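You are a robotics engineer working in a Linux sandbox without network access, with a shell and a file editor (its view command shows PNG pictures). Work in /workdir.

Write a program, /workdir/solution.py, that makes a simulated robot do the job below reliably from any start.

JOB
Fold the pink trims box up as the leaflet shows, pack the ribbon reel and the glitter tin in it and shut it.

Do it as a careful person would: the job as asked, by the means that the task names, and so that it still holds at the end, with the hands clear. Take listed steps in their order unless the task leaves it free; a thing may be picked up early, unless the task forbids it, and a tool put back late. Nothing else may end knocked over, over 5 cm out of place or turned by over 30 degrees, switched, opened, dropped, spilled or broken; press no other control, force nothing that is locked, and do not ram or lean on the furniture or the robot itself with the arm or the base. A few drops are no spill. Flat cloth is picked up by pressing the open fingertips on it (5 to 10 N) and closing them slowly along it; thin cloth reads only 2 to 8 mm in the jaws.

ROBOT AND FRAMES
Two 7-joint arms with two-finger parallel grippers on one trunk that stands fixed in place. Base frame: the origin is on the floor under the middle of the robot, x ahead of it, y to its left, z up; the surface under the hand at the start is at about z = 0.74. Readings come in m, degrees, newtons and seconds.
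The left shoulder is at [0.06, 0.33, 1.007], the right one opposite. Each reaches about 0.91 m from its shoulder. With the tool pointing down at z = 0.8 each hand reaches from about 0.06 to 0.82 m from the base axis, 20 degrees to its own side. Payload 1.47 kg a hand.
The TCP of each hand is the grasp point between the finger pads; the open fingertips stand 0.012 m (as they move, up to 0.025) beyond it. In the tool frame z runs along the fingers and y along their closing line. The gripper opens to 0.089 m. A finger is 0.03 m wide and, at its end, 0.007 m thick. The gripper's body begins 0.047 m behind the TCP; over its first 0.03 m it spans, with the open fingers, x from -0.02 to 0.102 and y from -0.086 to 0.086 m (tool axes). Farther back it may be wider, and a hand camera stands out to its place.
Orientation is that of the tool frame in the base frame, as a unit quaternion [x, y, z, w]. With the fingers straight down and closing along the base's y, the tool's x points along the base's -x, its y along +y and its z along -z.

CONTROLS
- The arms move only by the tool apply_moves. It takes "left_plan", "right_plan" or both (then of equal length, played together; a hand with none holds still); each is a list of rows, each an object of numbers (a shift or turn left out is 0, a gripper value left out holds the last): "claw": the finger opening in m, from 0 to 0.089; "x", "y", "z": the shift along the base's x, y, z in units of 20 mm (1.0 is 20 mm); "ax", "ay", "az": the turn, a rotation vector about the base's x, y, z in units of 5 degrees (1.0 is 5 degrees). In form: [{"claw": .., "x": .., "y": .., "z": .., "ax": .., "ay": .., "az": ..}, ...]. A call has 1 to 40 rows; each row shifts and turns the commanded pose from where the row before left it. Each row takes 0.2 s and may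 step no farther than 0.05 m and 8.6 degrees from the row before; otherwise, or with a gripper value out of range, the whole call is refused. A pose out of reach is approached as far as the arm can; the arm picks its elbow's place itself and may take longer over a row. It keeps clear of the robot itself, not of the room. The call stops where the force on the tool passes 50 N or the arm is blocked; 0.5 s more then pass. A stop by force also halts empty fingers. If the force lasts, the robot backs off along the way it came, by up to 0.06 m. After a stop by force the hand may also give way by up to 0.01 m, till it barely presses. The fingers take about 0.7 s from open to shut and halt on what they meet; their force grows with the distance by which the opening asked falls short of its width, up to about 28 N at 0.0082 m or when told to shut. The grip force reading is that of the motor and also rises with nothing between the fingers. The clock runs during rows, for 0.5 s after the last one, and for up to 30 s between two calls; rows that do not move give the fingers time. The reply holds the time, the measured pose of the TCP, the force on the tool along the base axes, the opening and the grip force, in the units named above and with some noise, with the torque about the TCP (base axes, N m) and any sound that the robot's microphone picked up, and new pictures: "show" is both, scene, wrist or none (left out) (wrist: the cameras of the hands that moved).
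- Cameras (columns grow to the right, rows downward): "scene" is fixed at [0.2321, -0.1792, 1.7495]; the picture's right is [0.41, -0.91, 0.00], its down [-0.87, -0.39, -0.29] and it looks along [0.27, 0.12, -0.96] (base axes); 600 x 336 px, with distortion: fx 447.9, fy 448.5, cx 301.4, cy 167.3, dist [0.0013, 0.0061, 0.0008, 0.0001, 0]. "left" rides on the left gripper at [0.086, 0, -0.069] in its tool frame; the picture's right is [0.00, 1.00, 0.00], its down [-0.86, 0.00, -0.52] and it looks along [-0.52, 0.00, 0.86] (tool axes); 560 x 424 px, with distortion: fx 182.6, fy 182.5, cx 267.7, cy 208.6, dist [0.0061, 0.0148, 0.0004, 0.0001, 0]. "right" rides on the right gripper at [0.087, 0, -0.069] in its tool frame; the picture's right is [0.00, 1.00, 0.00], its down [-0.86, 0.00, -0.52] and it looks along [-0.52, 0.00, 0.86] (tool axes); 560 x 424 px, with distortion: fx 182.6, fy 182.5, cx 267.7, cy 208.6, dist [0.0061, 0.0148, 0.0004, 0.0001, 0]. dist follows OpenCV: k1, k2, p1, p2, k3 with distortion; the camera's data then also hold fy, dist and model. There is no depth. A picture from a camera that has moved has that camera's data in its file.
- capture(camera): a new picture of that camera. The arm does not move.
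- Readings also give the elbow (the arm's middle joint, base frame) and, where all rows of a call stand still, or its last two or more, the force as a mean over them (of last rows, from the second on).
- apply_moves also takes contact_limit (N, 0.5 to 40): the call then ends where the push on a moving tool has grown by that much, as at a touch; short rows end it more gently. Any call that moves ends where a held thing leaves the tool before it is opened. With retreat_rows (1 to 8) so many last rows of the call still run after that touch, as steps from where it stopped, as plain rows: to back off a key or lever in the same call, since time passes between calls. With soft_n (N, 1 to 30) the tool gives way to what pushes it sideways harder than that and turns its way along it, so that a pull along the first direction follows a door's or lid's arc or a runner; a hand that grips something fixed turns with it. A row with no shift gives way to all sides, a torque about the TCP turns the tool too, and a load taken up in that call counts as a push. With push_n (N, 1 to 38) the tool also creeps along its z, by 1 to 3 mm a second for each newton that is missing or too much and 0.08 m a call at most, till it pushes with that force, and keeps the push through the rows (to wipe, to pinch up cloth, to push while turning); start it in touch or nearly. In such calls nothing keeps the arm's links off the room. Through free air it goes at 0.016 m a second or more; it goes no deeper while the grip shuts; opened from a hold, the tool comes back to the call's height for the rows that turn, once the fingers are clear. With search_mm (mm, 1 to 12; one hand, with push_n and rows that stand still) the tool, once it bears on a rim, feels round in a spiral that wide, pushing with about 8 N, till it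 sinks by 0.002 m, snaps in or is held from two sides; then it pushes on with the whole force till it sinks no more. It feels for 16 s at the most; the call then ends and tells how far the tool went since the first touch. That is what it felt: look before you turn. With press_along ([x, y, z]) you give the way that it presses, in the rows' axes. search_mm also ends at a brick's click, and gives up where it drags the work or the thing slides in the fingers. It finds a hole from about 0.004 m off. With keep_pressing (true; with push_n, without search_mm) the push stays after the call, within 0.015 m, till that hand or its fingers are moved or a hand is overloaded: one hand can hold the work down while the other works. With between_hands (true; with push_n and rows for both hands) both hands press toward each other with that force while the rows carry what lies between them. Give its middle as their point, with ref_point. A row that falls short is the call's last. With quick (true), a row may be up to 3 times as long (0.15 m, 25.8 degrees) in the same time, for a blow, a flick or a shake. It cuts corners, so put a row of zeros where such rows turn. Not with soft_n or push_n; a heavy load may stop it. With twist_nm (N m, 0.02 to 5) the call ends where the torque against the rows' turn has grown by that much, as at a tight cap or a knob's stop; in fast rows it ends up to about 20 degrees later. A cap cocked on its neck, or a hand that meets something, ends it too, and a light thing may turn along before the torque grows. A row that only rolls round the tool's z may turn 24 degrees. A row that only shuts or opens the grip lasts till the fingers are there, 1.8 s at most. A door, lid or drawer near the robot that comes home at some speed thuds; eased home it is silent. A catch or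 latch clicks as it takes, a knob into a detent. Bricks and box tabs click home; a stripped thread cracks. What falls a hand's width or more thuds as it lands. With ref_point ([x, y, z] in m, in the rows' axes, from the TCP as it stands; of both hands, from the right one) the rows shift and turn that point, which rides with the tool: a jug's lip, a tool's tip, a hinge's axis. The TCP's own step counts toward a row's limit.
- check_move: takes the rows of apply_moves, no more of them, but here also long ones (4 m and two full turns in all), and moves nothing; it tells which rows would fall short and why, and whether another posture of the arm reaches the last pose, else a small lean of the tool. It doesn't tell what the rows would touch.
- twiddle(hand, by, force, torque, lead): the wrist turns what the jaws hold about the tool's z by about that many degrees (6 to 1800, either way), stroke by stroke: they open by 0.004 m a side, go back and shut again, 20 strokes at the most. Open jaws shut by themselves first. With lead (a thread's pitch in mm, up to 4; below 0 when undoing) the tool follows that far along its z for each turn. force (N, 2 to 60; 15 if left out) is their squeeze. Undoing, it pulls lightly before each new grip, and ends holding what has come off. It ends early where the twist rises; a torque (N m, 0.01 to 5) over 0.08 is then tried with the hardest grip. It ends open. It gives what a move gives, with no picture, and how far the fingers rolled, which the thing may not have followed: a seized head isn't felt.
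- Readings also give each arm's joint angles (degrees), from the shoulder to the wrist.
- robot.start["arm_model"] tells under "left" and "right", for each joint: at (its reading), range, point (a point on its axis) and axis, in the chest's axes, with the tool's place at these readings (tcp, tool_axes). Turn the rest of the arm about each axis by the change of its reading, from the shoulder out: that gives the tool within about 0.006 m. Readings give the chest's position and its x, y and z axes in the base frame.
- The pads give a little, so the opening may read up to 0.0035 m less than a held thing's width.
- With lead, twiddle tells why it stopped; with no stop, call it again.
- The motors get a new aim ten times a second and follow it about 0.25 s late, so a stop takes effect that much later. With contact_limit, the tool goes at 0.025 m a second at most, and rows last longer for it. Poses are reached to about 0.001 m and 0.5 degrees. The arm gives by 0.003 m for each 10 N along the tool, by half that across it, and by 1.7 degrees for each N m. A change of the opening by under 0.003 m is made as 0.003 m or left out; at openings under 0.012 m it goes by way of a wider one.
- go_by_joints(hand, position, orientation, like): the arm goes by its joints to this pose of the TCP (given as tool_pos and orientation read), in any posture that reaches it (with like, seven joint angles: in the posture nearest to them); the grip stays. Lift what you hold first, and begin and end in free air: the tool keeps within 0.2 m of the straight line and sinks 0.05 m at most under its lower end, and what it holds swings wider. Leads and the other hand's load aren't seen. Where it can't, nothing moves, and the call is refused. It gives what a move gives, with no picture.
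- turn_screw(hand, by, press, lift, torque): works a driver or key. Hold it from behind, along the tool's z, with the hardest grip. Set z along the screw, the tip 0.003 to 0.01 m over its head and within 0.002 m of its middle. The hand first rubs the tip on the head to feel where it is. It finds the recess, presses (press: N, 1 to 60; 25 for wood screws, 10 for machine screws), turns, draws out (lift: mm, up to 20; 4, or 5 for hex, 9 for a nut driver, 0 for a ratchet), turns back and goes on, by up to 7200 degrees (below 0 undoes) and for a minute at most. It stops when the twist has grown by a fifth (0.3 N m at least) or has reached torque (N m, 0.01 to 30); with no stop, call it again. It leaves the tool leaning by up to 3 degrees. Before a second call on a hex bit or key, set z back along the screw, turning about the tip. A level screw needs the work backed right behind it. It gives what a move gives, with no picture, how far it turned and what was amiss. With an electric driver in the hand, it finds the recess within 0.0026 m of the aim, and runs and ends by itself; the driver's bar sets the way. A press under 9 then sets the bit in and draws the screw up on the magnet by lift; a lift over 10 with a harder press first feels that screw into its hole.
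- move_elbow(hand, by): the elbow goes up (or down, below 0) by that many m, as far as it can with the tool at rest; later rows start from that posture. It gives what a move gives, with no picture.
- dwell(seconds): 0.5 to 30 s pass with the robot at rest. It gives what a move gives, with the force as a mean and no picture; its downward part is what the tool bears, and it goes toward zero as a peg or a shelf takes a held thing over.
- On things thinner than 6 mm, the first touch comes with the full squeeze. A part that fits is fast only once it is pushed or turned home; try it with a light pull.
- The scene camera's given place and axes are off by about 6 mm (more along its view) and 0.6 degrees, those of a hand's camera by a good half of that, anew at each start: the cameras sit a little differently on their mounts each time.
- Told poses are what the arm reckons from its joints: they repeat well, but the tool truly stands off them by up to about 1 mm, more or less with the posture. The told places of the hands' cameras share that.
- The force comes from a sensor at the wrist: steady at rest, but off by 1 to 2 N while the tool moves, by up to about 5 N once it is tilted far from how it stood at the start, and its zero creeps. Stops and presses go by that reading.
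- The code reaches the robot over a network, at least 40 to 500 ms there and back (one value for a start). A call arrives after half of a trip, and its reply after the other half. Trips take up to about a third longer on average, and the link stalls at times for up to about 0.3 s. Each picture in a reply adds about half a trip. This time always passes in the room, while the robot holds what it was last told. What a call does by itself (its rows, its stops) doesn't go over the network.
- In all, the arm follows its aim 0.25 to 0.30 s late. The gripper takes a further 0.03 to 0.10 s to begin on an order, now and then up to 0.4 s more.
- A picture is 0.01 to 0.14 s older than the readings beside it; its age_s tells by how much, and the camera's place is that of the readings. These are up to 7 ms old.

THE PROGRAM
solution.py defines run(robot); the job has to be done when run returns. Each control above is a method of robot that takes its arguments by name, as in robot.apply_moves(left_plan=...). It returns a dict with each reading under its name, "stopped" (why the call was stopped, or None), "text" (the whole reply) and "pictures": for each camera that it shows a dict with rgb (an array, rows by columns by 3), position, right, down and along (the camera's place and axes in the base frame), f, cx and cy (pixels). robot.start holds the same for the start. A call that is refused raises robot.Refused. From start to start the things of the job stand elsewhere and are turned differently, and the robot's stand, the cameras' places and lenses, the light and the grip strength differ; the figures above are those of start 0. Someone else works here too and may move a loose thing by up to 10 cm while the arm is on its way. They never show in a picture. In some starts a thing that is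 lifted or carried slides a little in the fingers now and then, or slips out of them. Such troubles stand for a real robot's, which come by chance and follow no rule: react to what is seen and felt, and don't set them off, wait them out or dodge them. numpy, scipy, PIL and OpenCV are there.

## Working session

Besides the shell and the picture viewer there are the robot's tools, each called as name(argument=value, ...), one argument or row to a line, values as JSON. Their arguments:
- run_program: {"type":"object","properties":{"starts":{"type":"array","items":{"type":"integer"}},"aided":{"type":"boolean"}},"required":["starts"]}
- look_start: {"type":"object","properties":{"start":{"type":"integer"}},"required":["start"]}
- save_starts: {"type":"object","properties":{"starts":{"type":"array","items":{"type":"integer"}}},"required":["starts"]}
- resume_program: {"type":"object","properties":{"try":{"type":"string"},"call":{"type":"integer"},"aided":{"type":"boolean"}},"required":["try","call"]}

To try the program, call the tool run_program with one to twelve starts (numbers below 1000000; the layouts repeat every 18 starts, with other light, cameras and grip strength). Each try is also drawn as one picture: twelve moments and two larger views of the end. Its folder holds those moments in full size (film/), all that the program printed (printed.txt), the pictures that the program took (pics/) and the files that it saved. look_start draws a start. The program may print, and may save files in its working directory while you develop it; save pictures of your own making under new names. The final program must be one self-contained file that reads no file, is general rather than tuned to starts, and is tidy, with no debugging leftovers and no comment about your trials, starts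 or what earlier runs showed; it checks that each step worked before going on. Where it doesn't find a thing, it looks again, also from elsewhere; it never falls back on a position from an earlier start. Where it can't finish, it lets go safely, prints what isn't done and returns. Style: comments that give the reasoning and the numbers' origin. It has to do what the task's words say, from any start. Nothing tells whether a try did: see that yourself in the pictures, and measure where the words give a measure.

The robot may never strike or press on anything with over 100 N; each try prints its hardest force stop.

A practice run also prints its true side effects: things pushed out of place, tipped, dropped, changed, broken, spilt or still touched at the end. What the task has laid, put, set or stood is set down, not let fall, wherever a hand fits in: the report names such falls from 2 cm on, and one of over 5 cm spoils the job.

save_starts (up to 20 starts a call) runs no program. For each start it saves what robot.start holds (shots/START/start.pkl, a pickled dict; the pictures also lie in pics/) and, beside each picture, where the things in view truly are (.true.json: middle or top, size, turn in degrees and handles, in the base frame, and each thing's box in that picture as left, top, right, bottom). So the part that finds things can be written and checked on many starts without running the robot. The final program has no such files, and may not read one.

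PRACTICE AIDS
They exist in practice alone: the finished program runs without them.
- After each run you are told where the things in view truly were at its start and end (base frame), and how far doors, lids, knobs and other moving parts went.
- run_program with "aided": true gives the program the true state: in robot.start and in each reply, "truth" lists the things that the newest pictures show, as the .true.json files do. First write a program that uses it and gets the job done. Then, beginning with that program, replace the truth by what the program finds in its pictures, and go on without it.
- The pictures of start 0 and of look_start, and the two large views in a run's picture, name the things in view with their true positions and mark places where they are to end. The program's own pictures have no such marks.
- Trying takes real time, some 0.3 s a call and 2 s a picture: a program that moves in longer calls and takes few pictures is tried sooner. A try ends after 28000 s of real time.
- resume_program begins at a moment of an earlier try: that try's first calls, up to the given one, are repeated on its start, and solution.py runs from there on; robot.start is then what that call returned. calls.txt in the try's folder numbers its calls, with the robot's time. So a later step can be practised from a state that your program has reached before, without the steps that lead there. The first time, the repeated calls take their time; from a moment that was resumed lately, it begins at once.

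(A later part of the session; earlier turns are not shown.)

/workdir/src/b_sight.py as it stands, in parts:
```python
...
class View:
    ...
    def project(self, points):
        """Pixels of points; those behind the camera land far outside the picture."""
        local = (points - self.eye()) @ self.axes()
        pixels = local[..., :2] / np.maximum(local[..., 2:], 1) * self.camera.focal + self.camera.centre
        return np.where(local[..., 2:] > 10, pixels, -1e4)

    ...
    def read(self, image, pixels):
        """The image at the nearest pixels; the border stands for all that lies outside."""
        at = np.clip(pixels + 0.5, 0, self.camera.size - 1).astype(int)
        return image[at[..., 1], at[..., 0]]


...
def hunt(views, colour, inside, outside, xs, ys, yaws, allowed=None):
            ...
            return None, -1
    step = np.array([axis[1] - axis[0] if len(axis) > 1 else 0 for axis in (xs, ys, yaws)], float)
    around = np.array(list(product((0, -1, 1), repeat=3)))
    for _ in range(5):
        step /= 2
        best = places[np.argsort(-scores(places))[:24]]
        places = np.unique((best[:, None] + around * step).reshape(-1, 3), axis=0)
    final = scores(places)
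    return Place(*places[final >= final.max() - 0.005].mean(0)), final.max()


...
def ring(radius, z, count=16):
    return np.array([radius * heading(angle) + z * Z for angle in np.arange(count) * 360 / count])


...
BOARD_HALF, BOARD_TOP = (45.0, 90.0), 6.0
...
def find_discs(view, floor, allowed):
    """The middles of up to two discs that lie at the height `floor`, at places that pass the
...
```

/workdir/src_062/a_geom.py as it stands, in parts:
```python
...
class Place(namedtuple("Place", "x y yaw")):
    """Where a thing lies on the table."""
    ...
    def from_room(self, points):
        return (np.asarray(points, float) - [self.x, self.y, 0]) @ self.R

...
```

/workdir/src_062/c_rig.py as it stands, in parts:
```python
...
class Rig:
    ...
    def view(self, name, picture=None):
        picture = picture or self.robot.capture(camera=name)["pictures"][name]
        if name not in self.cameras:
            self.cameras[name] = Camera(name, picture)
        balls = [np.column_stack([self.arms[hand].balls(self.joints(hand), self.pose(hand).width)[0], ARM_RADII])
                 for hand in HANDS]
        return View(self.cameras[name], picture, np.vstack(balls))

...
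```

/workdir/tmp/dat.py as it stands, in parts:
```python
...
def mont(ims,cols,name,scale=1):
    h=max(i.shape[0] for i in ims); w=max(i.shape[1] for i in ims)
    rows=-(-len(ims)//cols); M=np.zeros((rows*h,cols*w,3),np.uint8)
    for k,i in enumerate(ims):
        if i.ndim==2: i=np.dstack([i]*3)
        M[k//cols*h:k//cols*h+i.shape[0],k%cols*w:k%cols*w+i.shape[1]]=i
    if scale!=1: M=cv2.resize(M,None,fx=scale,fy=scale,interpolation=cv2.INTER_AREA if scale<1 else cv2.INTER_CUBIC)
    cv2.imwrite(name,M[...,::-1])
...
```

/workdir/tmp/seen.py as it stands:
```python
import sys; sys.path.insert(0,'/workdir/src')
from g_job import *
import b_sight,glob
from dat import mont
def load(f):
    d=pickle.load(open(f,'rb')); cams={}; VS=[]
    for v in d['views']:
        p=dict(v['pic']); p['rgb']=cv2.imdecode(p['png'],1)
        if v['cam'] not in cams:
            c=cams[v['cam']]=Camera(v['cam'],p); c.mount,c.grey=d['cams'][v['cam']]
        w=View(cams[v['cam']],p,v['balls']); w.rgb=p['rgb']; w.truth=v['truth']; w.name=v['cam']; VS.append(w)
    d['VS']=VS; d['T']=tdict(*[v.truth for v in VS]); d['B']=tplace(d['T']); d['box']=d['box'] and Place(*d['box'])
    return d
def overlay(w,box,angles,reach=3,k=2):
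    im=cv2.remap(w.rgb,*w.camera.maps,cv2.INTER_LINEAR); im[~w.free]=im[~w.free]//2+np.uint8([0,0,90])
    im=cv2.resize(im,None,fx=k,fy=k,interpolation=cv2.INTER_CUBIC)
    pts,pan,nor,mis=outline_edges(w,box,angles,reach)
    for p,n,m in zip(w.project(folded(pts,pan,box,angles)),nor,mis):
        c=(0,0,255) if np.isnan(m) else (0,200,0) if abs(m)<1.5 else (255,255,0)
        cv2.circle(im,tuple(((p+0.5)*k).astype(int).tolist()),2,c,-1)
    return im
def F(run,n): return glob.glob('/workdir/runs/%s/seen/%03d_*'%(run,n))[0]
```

```bash
cd /workdir; cat > tmp/scoops.py <<'EOF'
import sys,glob,re,numpy as np
num=lambda s:np.array([float(x) for x in re.findall(r'-?\d+\.?\d*',s)])
for r in sys.argv[1:]:
  for d in sorted(glob.glob('/workdir/runs/%s*'%r),key=lambda d:int(d.split('start')[-1])):
    T=open(d+'/dev.txt').read()
    parts=re.split(r'#\d+ ===== ',T)
    for i,p in enumerate(parts[1:-1],1):
        head=p.split('\n')[0]; name=re.match(r'(.*) (\d) real',head)
        m=re.findall(r'plan (\w+) hinge\[(.*?)\] along\[(.*?)\] cam\[(.*?)\].*',p)
        if not m or not name: continue
        hand,hinge,al,cam=m[-1]; p2=p[p.rindex(' hinge['):]
        out=np.cross([*num(al),0],[0,0,1]); out=out*np.sign(out[:2]@num(hinge))
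        L=[(num(a),num(b),num(c)) for h,a,b,c in re.findall(r'  ([lr]) tip\[(.*?)\] e\[(.*?)\] F\[(.*?)\] w8\d',p2) if h==hand[0]]
        k=[j for j,(t,e,f) in enumerate(L) if 14<t[2]<19]
        if not k: continue
        k=k[0]; free=L[k][2]; o=''
        for t,e,f in L[k+1:]:
            if t[2]>14: break
            o+=' | z%.1f F%.1f,%.1f'%(t[2],(f-free)@out,(f-free)[2])
        nx=re.match(r'(.*) (\d) real',parts[i+1].split('\n')[0])
        fail=bool(nx and nx[1]==name[1])
        print('FAIL' if fail else 'ok  ',d.split('/')[-1][:3],d.split('start')[-1].ljust(2),name[1][-10:].ljust(10),name[2],hand[0],'%+d'%(num(al)@num(cam)),'%+d'%(np.cross(out,[*num(al),0])[2]),o)
EOF
python tmp/scoops.py 060 062 063 > tmp/scoops.txt; grep -c ok tmp/scoops.txt; grep FAIL tmp/scoops.txt | cut -c1-190; awk '{print $1, substr($0,30,8)}' tmp/scoops.txt | cut -c1-14 | sort | uniq -c; grep ok tmp/scoops.txt | grep "side" | cut -c1-150 | head -64
```

```text
194
FAIL 060 1   left side 0 r +1 -1  | z9.4 F0.2,-0.1 | z9.2 F0.0,0.2 | z8.7 F0.4,0.5 | z8.4 F-0.3,2.5 | z8.8 F6.7,-0.3
FAIL 060 9  ut the lid 0 r +1 +1  | z9.6 F0.3,1.3 | z9.7 F2.8,-0.1 | z9.8 F2.6,-0.3 | z10.0 F3.7,-0.4
FAIL 060 12 ut the lid 0 r +1 +1  | z9.3 F0.9,1.8 | z9.4 F2.9,-0.1
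FAIL 062 6  ut the lid 0 r +1 +1  | z9.4 F-0.2,1.1 | z9.4 F3.1,0.6
FAIL 062 7  t lid wing 0 l +1 +1  | z9.5 F0.0,0.5 | z9.4 F-0.5,1.5 | z8.8 F4.6,3.6 | z8.9 F6.6,3.8
FAIL 062 11  up a side 0 l +1 +1  | z9.5 F0.4,1.2 | z9.8 F2.6,1.9 | z11.4 F2.2,3.3 | z11.9 F1.7,2.9 | z11.6 F1.7,3.7
FAIL 062 14 ut the lid 0 r +1 +1  | z9.6 F-0.2,0.8 | z9.3 F0.5,3.4 | z9.4 F2.7,0.3 | z9.5 F3.6,-0.1
FAIL 062 15 ut the lid 0 r +1 +1  | z8.6 F0.1,1.0 | z9.0 F4.1,0.0
FAIL 062 16 ut the lid 0 r +1 +1  | z9.3 F-0.6,2.0 | z9.4 F2.0,0.5 | z9.5 F3.1,-0.1
FAIL 062 17 t lid wing 0 l -1 -1  | z9.9 F-0.3,-0.3 | z9.6 F-0.4,1.4 | z9.3 F3.7,2.9 | z9.2 F5.3,1.7
FAIL 063 6  ut the lid 0 r +1 +1  | z9.5 F-0.3,0.5 | z9.2 F-0.1,2.8 | z9.2 F3.2,1.3
FAIL 063 8   left side 0 r +1 -1  | z9.6 F-0.3,1.2 | z11.1 F2.0,3.1 | z11.6 F2.1,2.8 | z11.4 F2.2,3.0 | z11.5 F1.9,2.5
FAIL 063 8  ut the lid 0 r +1 +1  | z9.5 F-0.2,1.2 | z9.3 F2.4,0.1 | z9.4 F3.8,-0.2
FAIL 063 9   up a side 0 l +1 +1  | z9.5 F-0.1,1.6 | z9.3 F4.8,3.7
FAIL 063 11  up a side 0 l +1 +1  | z9.4 F0.7,1.3 | z11.4 F1.6,3.1 | z11.6 F1.6,2.9 | z11.6 F2.1,3.5 | z11.5 F2.5,3.6
FAIL 063 13  up a side 0 l +1 +1  | z8.8 F-0.2,0.7 | z8.7 F0.6,2.2 | z8.6 F3.9,1.4 | z8.4 F5.4,2.4
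     13 FAIL  +1  | z
      3 FAIL  -1  | z
    119 ok  +1  | z
     75 ok  -1  | z
ok   060 1   up a side 0 l +1 +1  | z9.7 F-1.0,1.8 | z9.2 F5.5,4.2
ok   060 1   left side 1 r +1 -1  | z9.2 F0.1,-0.1 | z8.9 F0.6,1.1 | z8.8 F5.2,0.1
ok   060 3   up a side 0 l +1 +1  | z9.4 F-0.2,0.1 | z9.3 F-0.5,1.5 | z8.9 F4.5,2.7
ok   060 3   left side 0 l +1 +1  | z9.3 F-0.2,0.2 | z9.1 F0.0,0.8 | z9.0 F-0.2,1.8 | z9.2 F6.5,-0.1
ok   060 5   up a side 0 l +1 +1  | z9.1 F0.0,-0.1 | z8.8 F-0.3,0.6 | z8.8 F-0.7,1.2 | z8.1 F5.3,4.7
ok   060 5  right side 0 r +1 +1  | z9.6 F0.3,-0.2 | z9.4 F0.2,1.3 | z9.4 F7.3,-0.4
ok   060 8   up a side 0 l +1 +1  | z9.4 F0.0,0.2 | z9.1 F-0.6,1.4 | z8.7 F4.7,2.5
ok   060 8   left side 1 r +1 -1  | z9.6 F0.1,2.2 | z11.2 F7.3,-0.1
ok   060 9   up a side 0 l +1 +1  | z9.8 F0.3,1.4 | z9.5 F4.3,3.2
ok   060 9   left side 0 r +1 -1  | z9.4 F-0.5,0.4 | z9.3 F0.1,0.9 | z11.4 F9.8,0.2
ok   060 12  up a side 0 l +1 +1  | z10.1 F0.2,1.7 | z9.8 F5.2,3.4
ok   060 12  left side 0 r +1 +1  | z9.5 F-0.1,0.8 | z9.3 F0.3,2.0 | z9.3 F6.2,-0.4
ok   062 0   up a side 0 l +1 +1  | z9.8 F0.0,0.2 | z9.3 F-0.5,0.5 | z9.2 F-1.0,1.5 | z8.6 F4.0,3.5 | z8.6 F5.5,4.6
ok   062 0   left side 0 r -1 -1  | z9.7 F0.2,0.8 | z9.4 F-0.1,2.4 | z10.2 F8.0,-0.4
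ok   062 2   up a side 0 l +1 +1  | z9.6 F0.1,0.2 | z9.4 F-0.5,2.0 | z9.1 F4.2,2.3 | z9.1 F4.0,2.2 | z9.1 F5.7,2.5
ok   062 2   left side 0 r -1 -1  | z10.0 F-0.8,2.0 | z10.3 F6.7,-0.3
ok   062 4   up a side 0 l +1 -1  | z9.8 F-0.2,0.3 | z9.5 F0.0,2.3 | z9.3 F5.1,4.2
ok   062 4   left side 0 r -1 +1  | z9.4 F-1.3,1.1 | z11.5 F6.7,-0.5
ok   062 6   up a side 0 l +1 +1  | z8.9 F0.3,-0.5 | z8.3 F0.2,-0.2 | z7.6 F0.1,-0.2 | z6.8 F0.2,-0.4 | z7.6 F4.4,0.0
ok   062 6   left side 0 r +1 -1  | z9.4 F0.0,0.4 | z9.1 F0.7,3.2 | z10.5 F7.6,-0.4
ok   062 7   up a side 0 l +1 +1  | z9.4 F0.6,0.0 | z9.3 F0.0,1.5 | z9.0 F3.5,2.6 | z9.0 F4.6,1.7
ok   062 7   left side 0 r +1 -1  | z9.3 F0.0,0.8 | z9.2 F0.0,1.4 | z11.1 F9.9,-0.3
ok   062 10  up a side 0 l +1 +1  | z9.6 F-0.1,0.0 | z9.2 F0.0,1.6 | z9.2 F3.4,0.9 | z9.1 F4.9,1.3
ok   062 10  left side 0 r +1 -1  | z9.5 F0.0,0.3 | z9.1 F0.1,0.4 | z8.7 F-0.2,1.7 | z10.0 F8.7,-0.4
ok   062 11  up a side 2 l +1 -1  | z9.1 F0.2,0.5 | z9.1 F-0.3,1.1 | z8.9 F3.1,1.0 | z8.8 F4.7,1.8
ok   062 11  left side 0 r +1 -1  | z9.3 F-0.4,-0.2 | z9.0 F-0.3,1.3 | z9.3 F6.2,0.3
ok   062 13  up a side 0 l +1 +1  | z8.9 F-0.1,0.2 | z8.9 F0.0,0.2 | z8.6 F-0.6,1.7 | z8.4 F3.0,2.4 | z8.3 F4.4,2.9
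ok   062 13  left side 0 r +1 +1  | z10.0 F-0.4,1.6 | z10.5 F4.8,0.5
ok   062 14  up a side 0 l -1 -1  | z10.0 F0.9,1.4 | z9.9 F5.0,0.8
ok   062 14  left side 0 l -1 +1  | z10.0 F-0.3,2.3 | z9.9 F5.0,0.5
ok   062 15  up a side 0 l +1 +1  | z9.9 F0.1,0.7 | z9.8 F-0.4,1.6 | z9.3 F4.2,3.7 | z9.4 F6.3,3.2
ok   062 15  left side 0 r +1 +1  | z9.0 F-0.4,0.3 | z8.5 F-0.3,0.3 | z8.0 F0.0,1.5 | z9.7 F5.9,0.0
ok   062 16  up a side 0 l -1 -1  | z9.4 F-0.5,1.8 | z9.2 F3.3,3.6 | z9.2 F4.8,2.7
ok   062 16  left side 0 r +1 -1  | z9.3 F0.4,0.1 | z9.3 F0.5,1.0 | z9.4 F6.0,-0.5
ok   062 17  up a side 0 l +1 +1  | z9.3 F-0.5,2.3 | z9.0 F3.8,2.2 | z9.0 F4.3,2.3
ok   062 17  left side 1 r +1 -1  | z9.5 F-0.1,0.0 | z9.1 F-0.8,1.4 | z10.7 F6.7,-0.1
ok   063 1   up a side 0 l +1 +1  | z9.4 F-0.3,0.6 | z9.3 F-0.7,1.5 | z9.2 F5.3,3.6
ok   063 1   left side 0 r +1 -1  | z9.4 F-0.1,0.2 | z8.9 F-0.2,0.2 | z8.4 F0.2,2.8 | z9.2 F6.7,0.2
ok   063 3   up a side 0 l +1 +1  | z9.4 F0.1,-0.1 | z8.9 F-0.2,0.7 | z9.0 F0.9,1.8 | z8.6 F5.2,2.4
ok   063 3   left side 0 l +1 +1  | z9.5 F0.0,-0.4 | z9.0 F-0.2,1.2 | z9.0 F4.9,-0.3
ok   063 5   up a side 0 l +1 +1  | z9.1 F-0.4,-0.1 | z8.7 F0.1,0.2 | z8.7 F-0.6,1.8 | z8.2 F5.8,3.6
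ok   063 5  right side 0 r +1 +1  | z9.4 F0.3,0.4 | z9.3 F-0.5,1.6 | z9.8 F6.4,-0.7
ok   063 6   up a side 0 l +1 +1  | z8.8 F-0.2,0.4 | z8.2 F-0.2,0.1 | z8.2 F-0.2,0.1 | z7.4 F-0.2,0.2 | z7.9 F4.1,-0.1 | z7.8 F4.2,0.1 | z7.7 F5.5,1.0
ok   063 6   left side 0 r +1 -1  | z9.7 F0.2,0.3 | z9.6 F0.1,1.0 | z10.4 F7.4,-0.5
ok   063 7   up a side 0 l +1 +1  | z9.2 F0.2,0.9 | z9.0 F3.3,1.6 | z8.9 F4.5,1.1
ok   063 7   left side 0 r +1 -1  | z9.2 F-0.6,0.8 | z9.2 F-0.1,1.0 | z10.7 F7.8,-0.5
ok   063 8   up a side 0 l -1 -1  | z8.9 F0.3,2.0 | z8.9 F4.5,0.5
ok   063 8   left side 1 r +1 -1  | z9.4 F0.0,1.2 | z11.7 F7.7,-0.4
ok   063 9   up a side 2 l +1 -1  | z9.7 F-0.6,1.0 | z9.3 F1.5,2.9 | z9.2 F5.5,3.9
ok   063 9   left side 0 r +1 -1  | z9.6 F-0.2,0.6 | z9.0 F0.3,2.8 | z11.2 F9.0,0.1
ok   063 11  up a side 2 l +1 -1  | z9.3 F-0.1,1.0 | z9.0 F3.2,2.7 | z9.0 F4.5,2.1
ok   063 11  left side 0 r +1 -1  | z9.5 F0.2,0.3 | z8.9 F0.7,2.4 | z9.1 F6.3,0.3
ok   063 12  up a side 0 l +1 +1  | z9.9 F-0.3,2.6 | z9.7 F5.2,2.8
ok   063 12  left side 0 r +1 +1  | z9.5 F-0.3,0.5 | z9.3 F0.4,1.1 | z9.2 F6.2,-0.1
ok   063 13  up a side 1 r +1 -1  | z9.7 F0.2,1.6 | z10.1 F7.0,-0.1
ok   063 13 right side 0 l +1 +1  | z8.8 F-0.2,0.0 | z8.7 F-0.4,1.0 | z8.1 F3.6,1.9 | z8.0 F5.0,2.8
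ok   063 16  up a side 0 l -1 -1  | z9.6 F0.1,0.4 | z9.5 F-0.5,1.5 | z9.2 F3.9,3.1 | z9.1 F4.9,2.6
ok   063 16  left side 0 r +1 -1  | z9.3 F-0.2,0.4 | z8.7 F0.0,2.6 | z9.4 F6.4,-0.2
ok   063 17  up a side 0 l -1 -1  | z9.5 F0.4,0.6 | z9.3 F1.9,2.6 | z9.1 F4.9,1.9
ok   063 17  left side 0 r +1 -1  | z9.3 F0.3,0.0 | z9.1 F-0.6,1.4 | z9.8 F8.0,-0.1
```

```bash
cd /workdir; grep -E "=====|board|survey|place" runs/063_start12/dev.txt | cut -c1-120 | awk '!/place/ || /spare (2[7-9]|3)/' | tail -42; ls runs/063_start3/seen | grep disc
```

```text
#0 ===== find the box 0 real 0 sim 0
#26 found board [446.3 154.4  79.8] 0.96 err [ 1.3 -3.6] true z 3 tilt 0
#29 found board [448.6 158.5  79.4] 1.00 err [3.6 0.5] true z 3 tilt 0
#33 survey 427 -143 175.2 share 0.98/317 err[-1.   1.1] -0.1 | 
#33 ===== fold up a side 0 real 91 sim 80
#58 survey 429 -144 174.9 share 0.90/372 err[-0.7  0.9] 0.1 | RS=77/77 | best 77:0 60:-152 50:-276
#58 ===== fold up the left side 0 real 172 sim 147
#86 survey 428 -144 175.0 share 0.91/323 err[-0.5  0.9] 0.1 | RS=77/77 LS=76/76 | best 77:0 60:-818 50:-1270
#86 ===== fold in the right front ear 0 real 260 sim 219
#109 survey 429 -145 174.9 share 0.91/340 err[-1.   1.1] 0.1 | RS=77/77 RFE=79/79 LS=76/76 | best 81:0 70:-12 60:-22
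#109 ===== fold in the right back ear 0 real 334 sim 272
#132 survey 429 -143 175.1 share 0.92/355 err[-0.5  1.1] 0.1 | RS=78/77 RBE=87/86 RFE=79/79 LS=76/76 | best 88:0 70:-25 
#132 ===== fold in the left front ear 0 real 409 sim 327
#155 survey 430 -143 175.1 share 0.92/343 err[-0.7  1.2] 0.1 | RS=77/77 RBE=87/86 RFE=79/79 LS=77/76 LFE=81/79 | best 81
#155 ===== fold in the left back ear 0 real 486 sim 382
#178 survey 431 -143 175.2 share 0.91/358 err[-0.9  1.3] 0.0 | RS=77/77 RBE=87/86 RFE=79/79 LS=77/77 LBE=88/89 LFE=80/79
#178 ===== raise the front wall 0 real 557 sim 436
#202 survey 431 -143 175.2 share 0.94/332 err[-0.8  1.5] 0.0 | FW=42/39 WT=-/5 RS=75/74 RBE=87/86 RFE=79/79 LS=77/77 LBE
#202 ===== roll the inner wall over 0 real 628 sim 487
#228 survey 432 -144 175.2 share 0.91/360 err[-0.9  1.3] 0.1 | FW=88/90 WT=78/84 IW=99/96 RS=90/90 RBE=87/86 RFE=90/90 L
#228 ===== fold up the right lid wing 0 real 730 sim 551
#228   place [441.9   0.  180. ] spare 35, here 0
#244 survey 443 -2 179.9 share 0.92/351 err[-0.9  1. ] 0.0 | FW=84/90 WT=75/84 IW=98/96 RS=90/90 RBE=87/86 RFE=89/90 LS=
#274 survey 444 -3 180.0 share 0.92/365 err[-1.5  1.2] -0.0 | FW=84/90 WT=75/84 IW=98/96 RS=90/90 RLW=99/99 RBE=87/86 RF
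#274 ===== fold up the left lid wing 0 real 858 sim 651
#305 survey 444 -4 179.8 share 0.94/337 err[-0.9  1.2] -0.1 | FW=85/90 WT=75/84 IW=98/96 RS=90/90 RLW=99/99 RBE=87/86 RF
#305 ===== fold up the lid flap 0 real 961 sim 723
#332 survey 444 -3 180.3 share 0.93/329 err[-1.2  1.2] 0.1 | FW=84/90 WT=75/84 IW=98/96 LF=77/76 RS=90/90 RLW=98/99 RBE=
#332 ===== pack the ribbon reel 0 real 1053 sim 789
#335 found board [446.4 165.4  80.2] 0.99 err [ 2.4 -2.6] true z 3 tilt 0
#353 survey 444 -3 180.3 share 0.95/329 err[-1.   1.2] 0.0 | FW=85/90 WT=75/84 IW=98/96 LF=77/76 RS=90/90 RLW=99/99 RBE=
#353 ===== pack the glitter tin 0 real 1092 sim 822
#356 found board [444.9 164.8  80.5] 0.99 err [ 0.9 -3.2] true z 3 tilt 0
#373 survey 444 -3 180.3 share 0.94/327 err[-1.2  1.2] 0.0 | FW=86/90 WT=75/84 IW=98/96 LF=76/76 RS=90/90 RLW=99/99 RBE=
#373 ===== shut the lid 0 real 1130 sim 857
#419 survey 448 3 179.8 share 0.93/775 err[-1.2 -0.7] 0.2 | FW=90/90 WT=74/84 IW=98/96 BW=82/88 lid=94/93 LF=91/87 RS=90
#420 ===== end real 1370 sim 1038
330_discs_packed.pkl
333_discs_loose.pkl
337_discs_close.pkl
351_discs_packed.pkl
354_discs_loose.pkl
358_discs_close.pkl
372_discs_packed.pkl
```

```bash
cd /workdir; cat tmp/items.py | head -40; cat tmp/v6.py
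```

```text
from seen import *
import sys
for f in sorted(sum([glob.glob('/workdir/runs/%s/seen/*_%s*'%(r,k)) for r in sys.argv[1:] for k in('glitter','ribbon','discs')],[])):
    d=load(f); inbox='in_box' in d['what'] or 'packed' in d['what']; w=d['VS'][-1]
    ins=lambda p:(np.abs(d['box'].from_room(p)[:,:2])<[76,56]).all(1)
    t=time.time(); spots=find_discs(w,CARD if inbox else BOARD_TOP,ins if inbox else lambda p:~ins(p))
    print(f.split('/')[3],f.split('/')[-1][:-4],'eye %.0f'%w.eye()[2],len(spots),disc_text(spots,d['T']),'t%.1f'%(time.time()-t))
from seen import *
ims=[]
for a in sys.argv[1:]:
    r,n=a.split(':'); f=[f for f in glob.glob('/workdir/runs/%s/seen/%03d_*'%(r,int(n))) if 'discs' not in f][0]; d=load(f)
    ang={n:q['now'] for n,q in d['T'].items() if n in PANELS and 'now' in q}; A={**d['angles'],**ang}
    for w in d['VS']:
        im=overlay(w,d['B'],A,k=1); ims.append(cv2.resize(im,(560,424)) if w.name=='scene' else im)
mont(ims,3,'m.png',0.9)
```

```bash
cd /workdir; for s in 1 3 5 6 7 8 9 11 12 13 16 17; do grep -h "found board" runs/063_start$s/dev.txt | sed -n 2p; done; grep -n "BOARD_HALF" src/*.py | head; cd tmp; cat seen.py; python - <<'EOF'
from seen import *
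ims=[]
for f in ['063_start12/seen/335_discs_loose','063_start3/seen/354_discs_loose','063_start3/seen/358_discs_close']:
    g=glob.glob('/workdir/runs/'+f+'*') or glob.glob('/workdir/runs/063_start12/seen/*discs_loose*')[:1]
    d=load(g[0]); r=d['views'][-1]; ims.append(cv2.imdecode(r['pic']['png'],1))
mont(ims,3,'m.png',1.0)
EOF
```

```text
#23 found board [581.5 165.   52.9] 0.99 err [ 0.5 -2. ] true z 3 tilt 0
#23 found board [577.6 236.1  68. ] 0.98 err [0.6 1.1] true z 3 tilt 0
#23 found board [457.1 218.2  29. ] 1.00 err [1.1 0.2] true z 3 tilt 0
#23 found board [583.3 229.1  19. ] 1.00 err [0.3 1.1] true z 3 tilt 0
#23 found board [448.6  96.2 137.2] 1.00 err [0.6 0.2] true z 3 tilt 0
#23 found board [322.3 180.4   4.3] 1.00 err [ 0.3 -2.6] true z 3 tilt 0
#23 found board [506.9  55.7 129.7] 1.00 err [-0.1 -1.3] true z 3 tilt 0
#23 found board [502.6 175.5   5.8] 1.00 err [ 1.6 -0.5] true z 3 tilt 0
#29 found board [448.6 158.5  79.4] 1.00 err [3.6 0.5] true z 3 tilt 0
#23 found board [511.6 133.8  43.5] 0.97 err [0.6 1.8] true z 3 tilt 0
#23 found board [557.   61.4   2.4] 1.00 err [ 1.  -1.6] true z 3 tilt 0
#23 found board [436.  174.2 103.8] 1.00 err [-1.  -0.8] true z 3 tilt 0
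src/b_sight.py:193:BOARD_HALF, BOARD_TOP = (45.0, 90.0), 6.0
src/b_sight.py:217:    x, y = BOARD_HALF
src/f_bench.py:104:        self.room.table_front = min(self.board.to_room(rectangle(*BOARD_HALF, 90))[:, 0].min(), box.x - 110)
src/f_bench.py:111:        self.room.blocks["board"] = self.board, BOARD_HALF, BOARD_TOP + load
src/g_job.py:201:        if (np.abs(self.board.from_room(spot)[:2]) < np.add(BOARD_HALF, 20)).all():
import sys; sys.path.insert(0,'/workdir/src')
from g_job import *
import b_sight,glob
from dat import mont
def load(f):
    d=pickle.load(open(f,'rb')); cams={}; VS=[]
    for v in d['views']:
        p=dict(v['pic']); p['rgb']=cv2.imdecode(p['png'],1)
        if v['cam'] not in cams:
            c=cams[v['cam']]=Camera(v['cam'],p); c.mount,c.grey=d['cams'][v['cam']]
        w=View(cams[v['cam']],p,v['balls']); w.rgb=p['rgb']; w.truth=v['truth']; w.name=v['cam']; VS.append(w)
    d['VS']=VS; d['T']=tdict(*[v.truth for v in VS]); d['B']=tplace(d['T']); d['box']=d['box'] and Place(*d['box'])
    return d
def overlay(w,box,angles,reach=3,k=2):
    im=cv2.remap(w.rgb,*w.camera.maps,cv2.INTER_LINEAR); im[~w.free]=im[~w.free]//2+np.uint8([0,0,90])
    im=cv2.resize(im,None,fx=k,fy=k,interpolation=cv2.INTER_CUBIC)
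    pts,pan,nor,mis=outline_edges(w,box,angles,reach)
    for p,n,m in zip(w.project(folded(pts,pan,box,angles)),nor,mis):
        c=(0,0,255) if np.isnan(m) else (0,200,0) if abs(m)<1.5 else (255,255,0)
        cv2.circle(im,tuple(((p+0.5)*k).astype(int).tolist()),2,c,-1)
    return im
def F(run,n): return glob.glob('/workdir/runs/%s/seen/%03d_*'%(run,n))[0]
```

View /workdir/tmp/m.png

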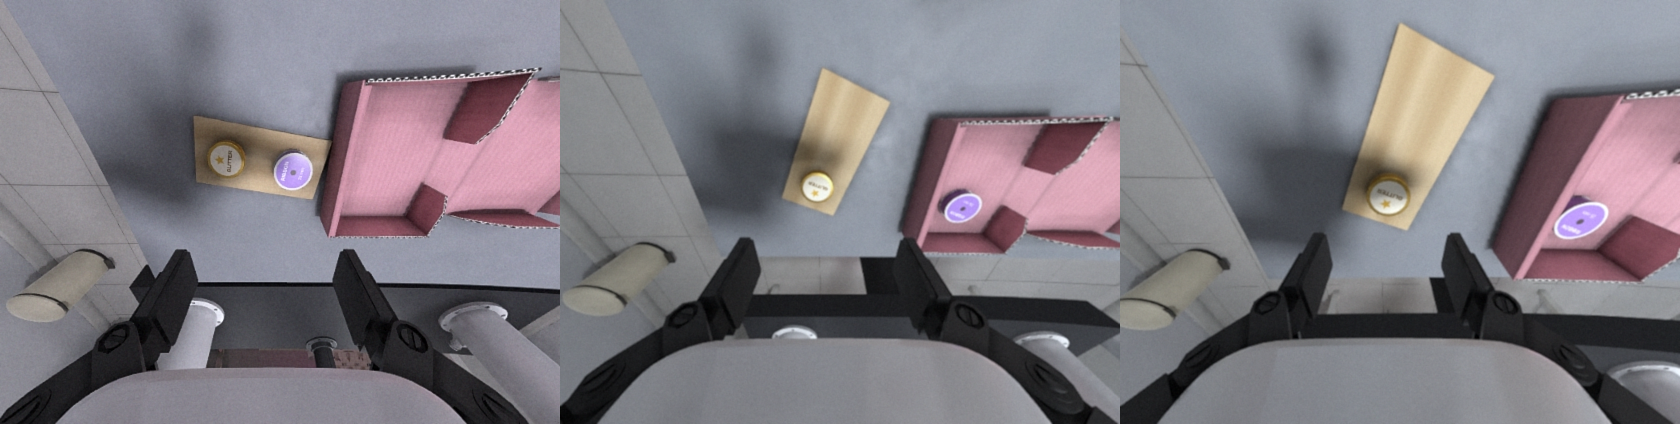

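```bash
cd /workdir; python - <<'EOF'
def sub(f,a,b,c=1):
    s=open(f).read(); assert s.count(a)>=1,(f,a); open(f,'w').write(s.replace(a,b) if c==0 else s.replace(a,b,c))
sub('src/b_sight.py','''    return Place(*places[final >= final.max() - 0.005].mean(0)), final.max()''',
'''    near = np.abs(places - places[final.argmax()]).max(1) < 15
    return Place(*places[near & (final >= final.max() - 0.005)].mean(0)), final.max()''')
EOF
cd tmp; cat > cent.py <<'EOF'
from seen import *
import sys
def centred(view, spot, z, rr, wl):
    shifts = np.array(list(product(range(-12, 13), range(-12, 13), [0])), float)
    rings = np.array([ring(r, z, 24) for r in rr])
    pixels = view.project(spot + shifts[:,None,None] + rings)
    means = np.dstack([w*view.read(ch, pixels).mean(2) for ch,w in ((view.red,1), (view.blue,1), (view.light,wl))])
    s=((means[:,2:]-means[:,:-2])**2).sum((1,2))
    return spot+shifts[s.argmax()]
V_=[(range(12,31,2),0.0),(range(12,31,2),0.3),(range(12,31,2),1),(range(14,29,1),0.3),(range(14,29,2),0.3)]
E={}
for f in sorted(sum([glob.glob('/workdir/runs/%s*/seen/*_discs_%s*'%(r,k)) for r in sys.argv[1:] for k in('loose','close')],[])):
    d=load(f); w=d['VS'][-1]
    ins=lambda p:(np.abs(d['box'].from_room(p)[:,:2])<[76,56]).all(1)
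    for s in find_discs(w,BOARD_TOP,lambda p:~ins(p)):
        c=[(np.linalg.norm(np.array(d['T'][n]['centre'][:2])*1000-s[:2]),n) for n in('ribbon reel','glitter tin') if n in d['T']]
        if not c: continue
        e,n=min(c); t=np.array(d['T'][n]['centre'][:2])*1000
        E.setdefault(n+f[-10:-4],[]).append([e]+[np.linalg.norm(centred(w,s,24,*v)[:2]-t) for v in V_])
for k,v in E.items(): v=np.array(v); print(k,len(v),'mean',v.mean(0),'max',v.max(0))
EOF
python cent.py 060 062 063
```

```text
ribbon reel_loose 30 mean [1.5 1.4 1.4 1.4 1.3 1.6] max [3.1 3.1 3.1 3.2 3.2 3.2]
glitter tin_loose 58 mean [3.8 2.1 2.1 2.1 2.1 2.1] max [7.1 4.  4.  4.3 4.  4.3]
ribbon reel_close 30 mean [2.2 1.5 1.4 1.5 1.5 1.6] max [5.1 2.7 2.7 2.7 2.7 2.7]
glitter tin_close 58 mean [4.5 3.  2.7 2.4 2.6 2.5] max [12.9 13.3 12.4  9.1 11.5 10.6]
```

```bash
cd /workdir/tmp; cat > cent2.py <<'EOF'
exec(open('cent.py').read().split('E={}')[0])
ims=[]
for f in sorted(sum([glob.glob('/workdir/runs/%s*/seen/*_discs_%s*'%(r,k)) for r in sys.argv[1:] for k in('close',)],[])):
    d=load(f); w=d['VS'][-1]
    if 'glitter tin' not in d['T']: continue
    t=np.array([*d['T']['glitter tin']['centre'][:2],0])*1000
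    for s in find_discs(w,BOARD_TOP,lambda p:np.linalg.norm(p-t,axis=1)<20):
        c=centred(w,s,24,*V_[2]); e=np.linalg.norm(c-t)
        if e>5:
            print(f.split('/')[3:6:2],'%.1f %.1f'%(np.linalg.norm(s-t),e),w.eye()-t)
            im=cv2.remap(w.rgb,*w.camera.maps,cv2.INTER_LINEAR); p=w.project(t+24*Z).astype(int); K=4
            im=cv2.resize(im,None,fx=K,fy=K,interpolation=cv2.INTER_CUBIC)
            for q,col in((t,(0,255,0)),(s,(255,0,0)),(c,(0,0,255))):
                for a in w.project(ring(24,24,24)+q): cv2.circle(im,tuple(((a+.5)*K).astype(int).tolist()),1,col,-1)
            im=np.pad(im,((200,200),(200,200),(0,0))); ims.append(im[p[1]*K:p[1]*K+400,p[0]*K:p[0]*K+400])
mont(ims,4,'m.png',1.0)
EOF
python cent2.py 060 062 063
```

```text
['062_start10', '410_discs_close.pkl'] 10.4 5.6 [-143.4  -70.1  197.1]
['062_start15', '355_discs_close.pkl'] 9.7 7.5 [157.2  66.6 199.1]
['063_start13', '383_discs_close.pkl'] 11.0 9.1 [149.4 -68.2 197.7]
```

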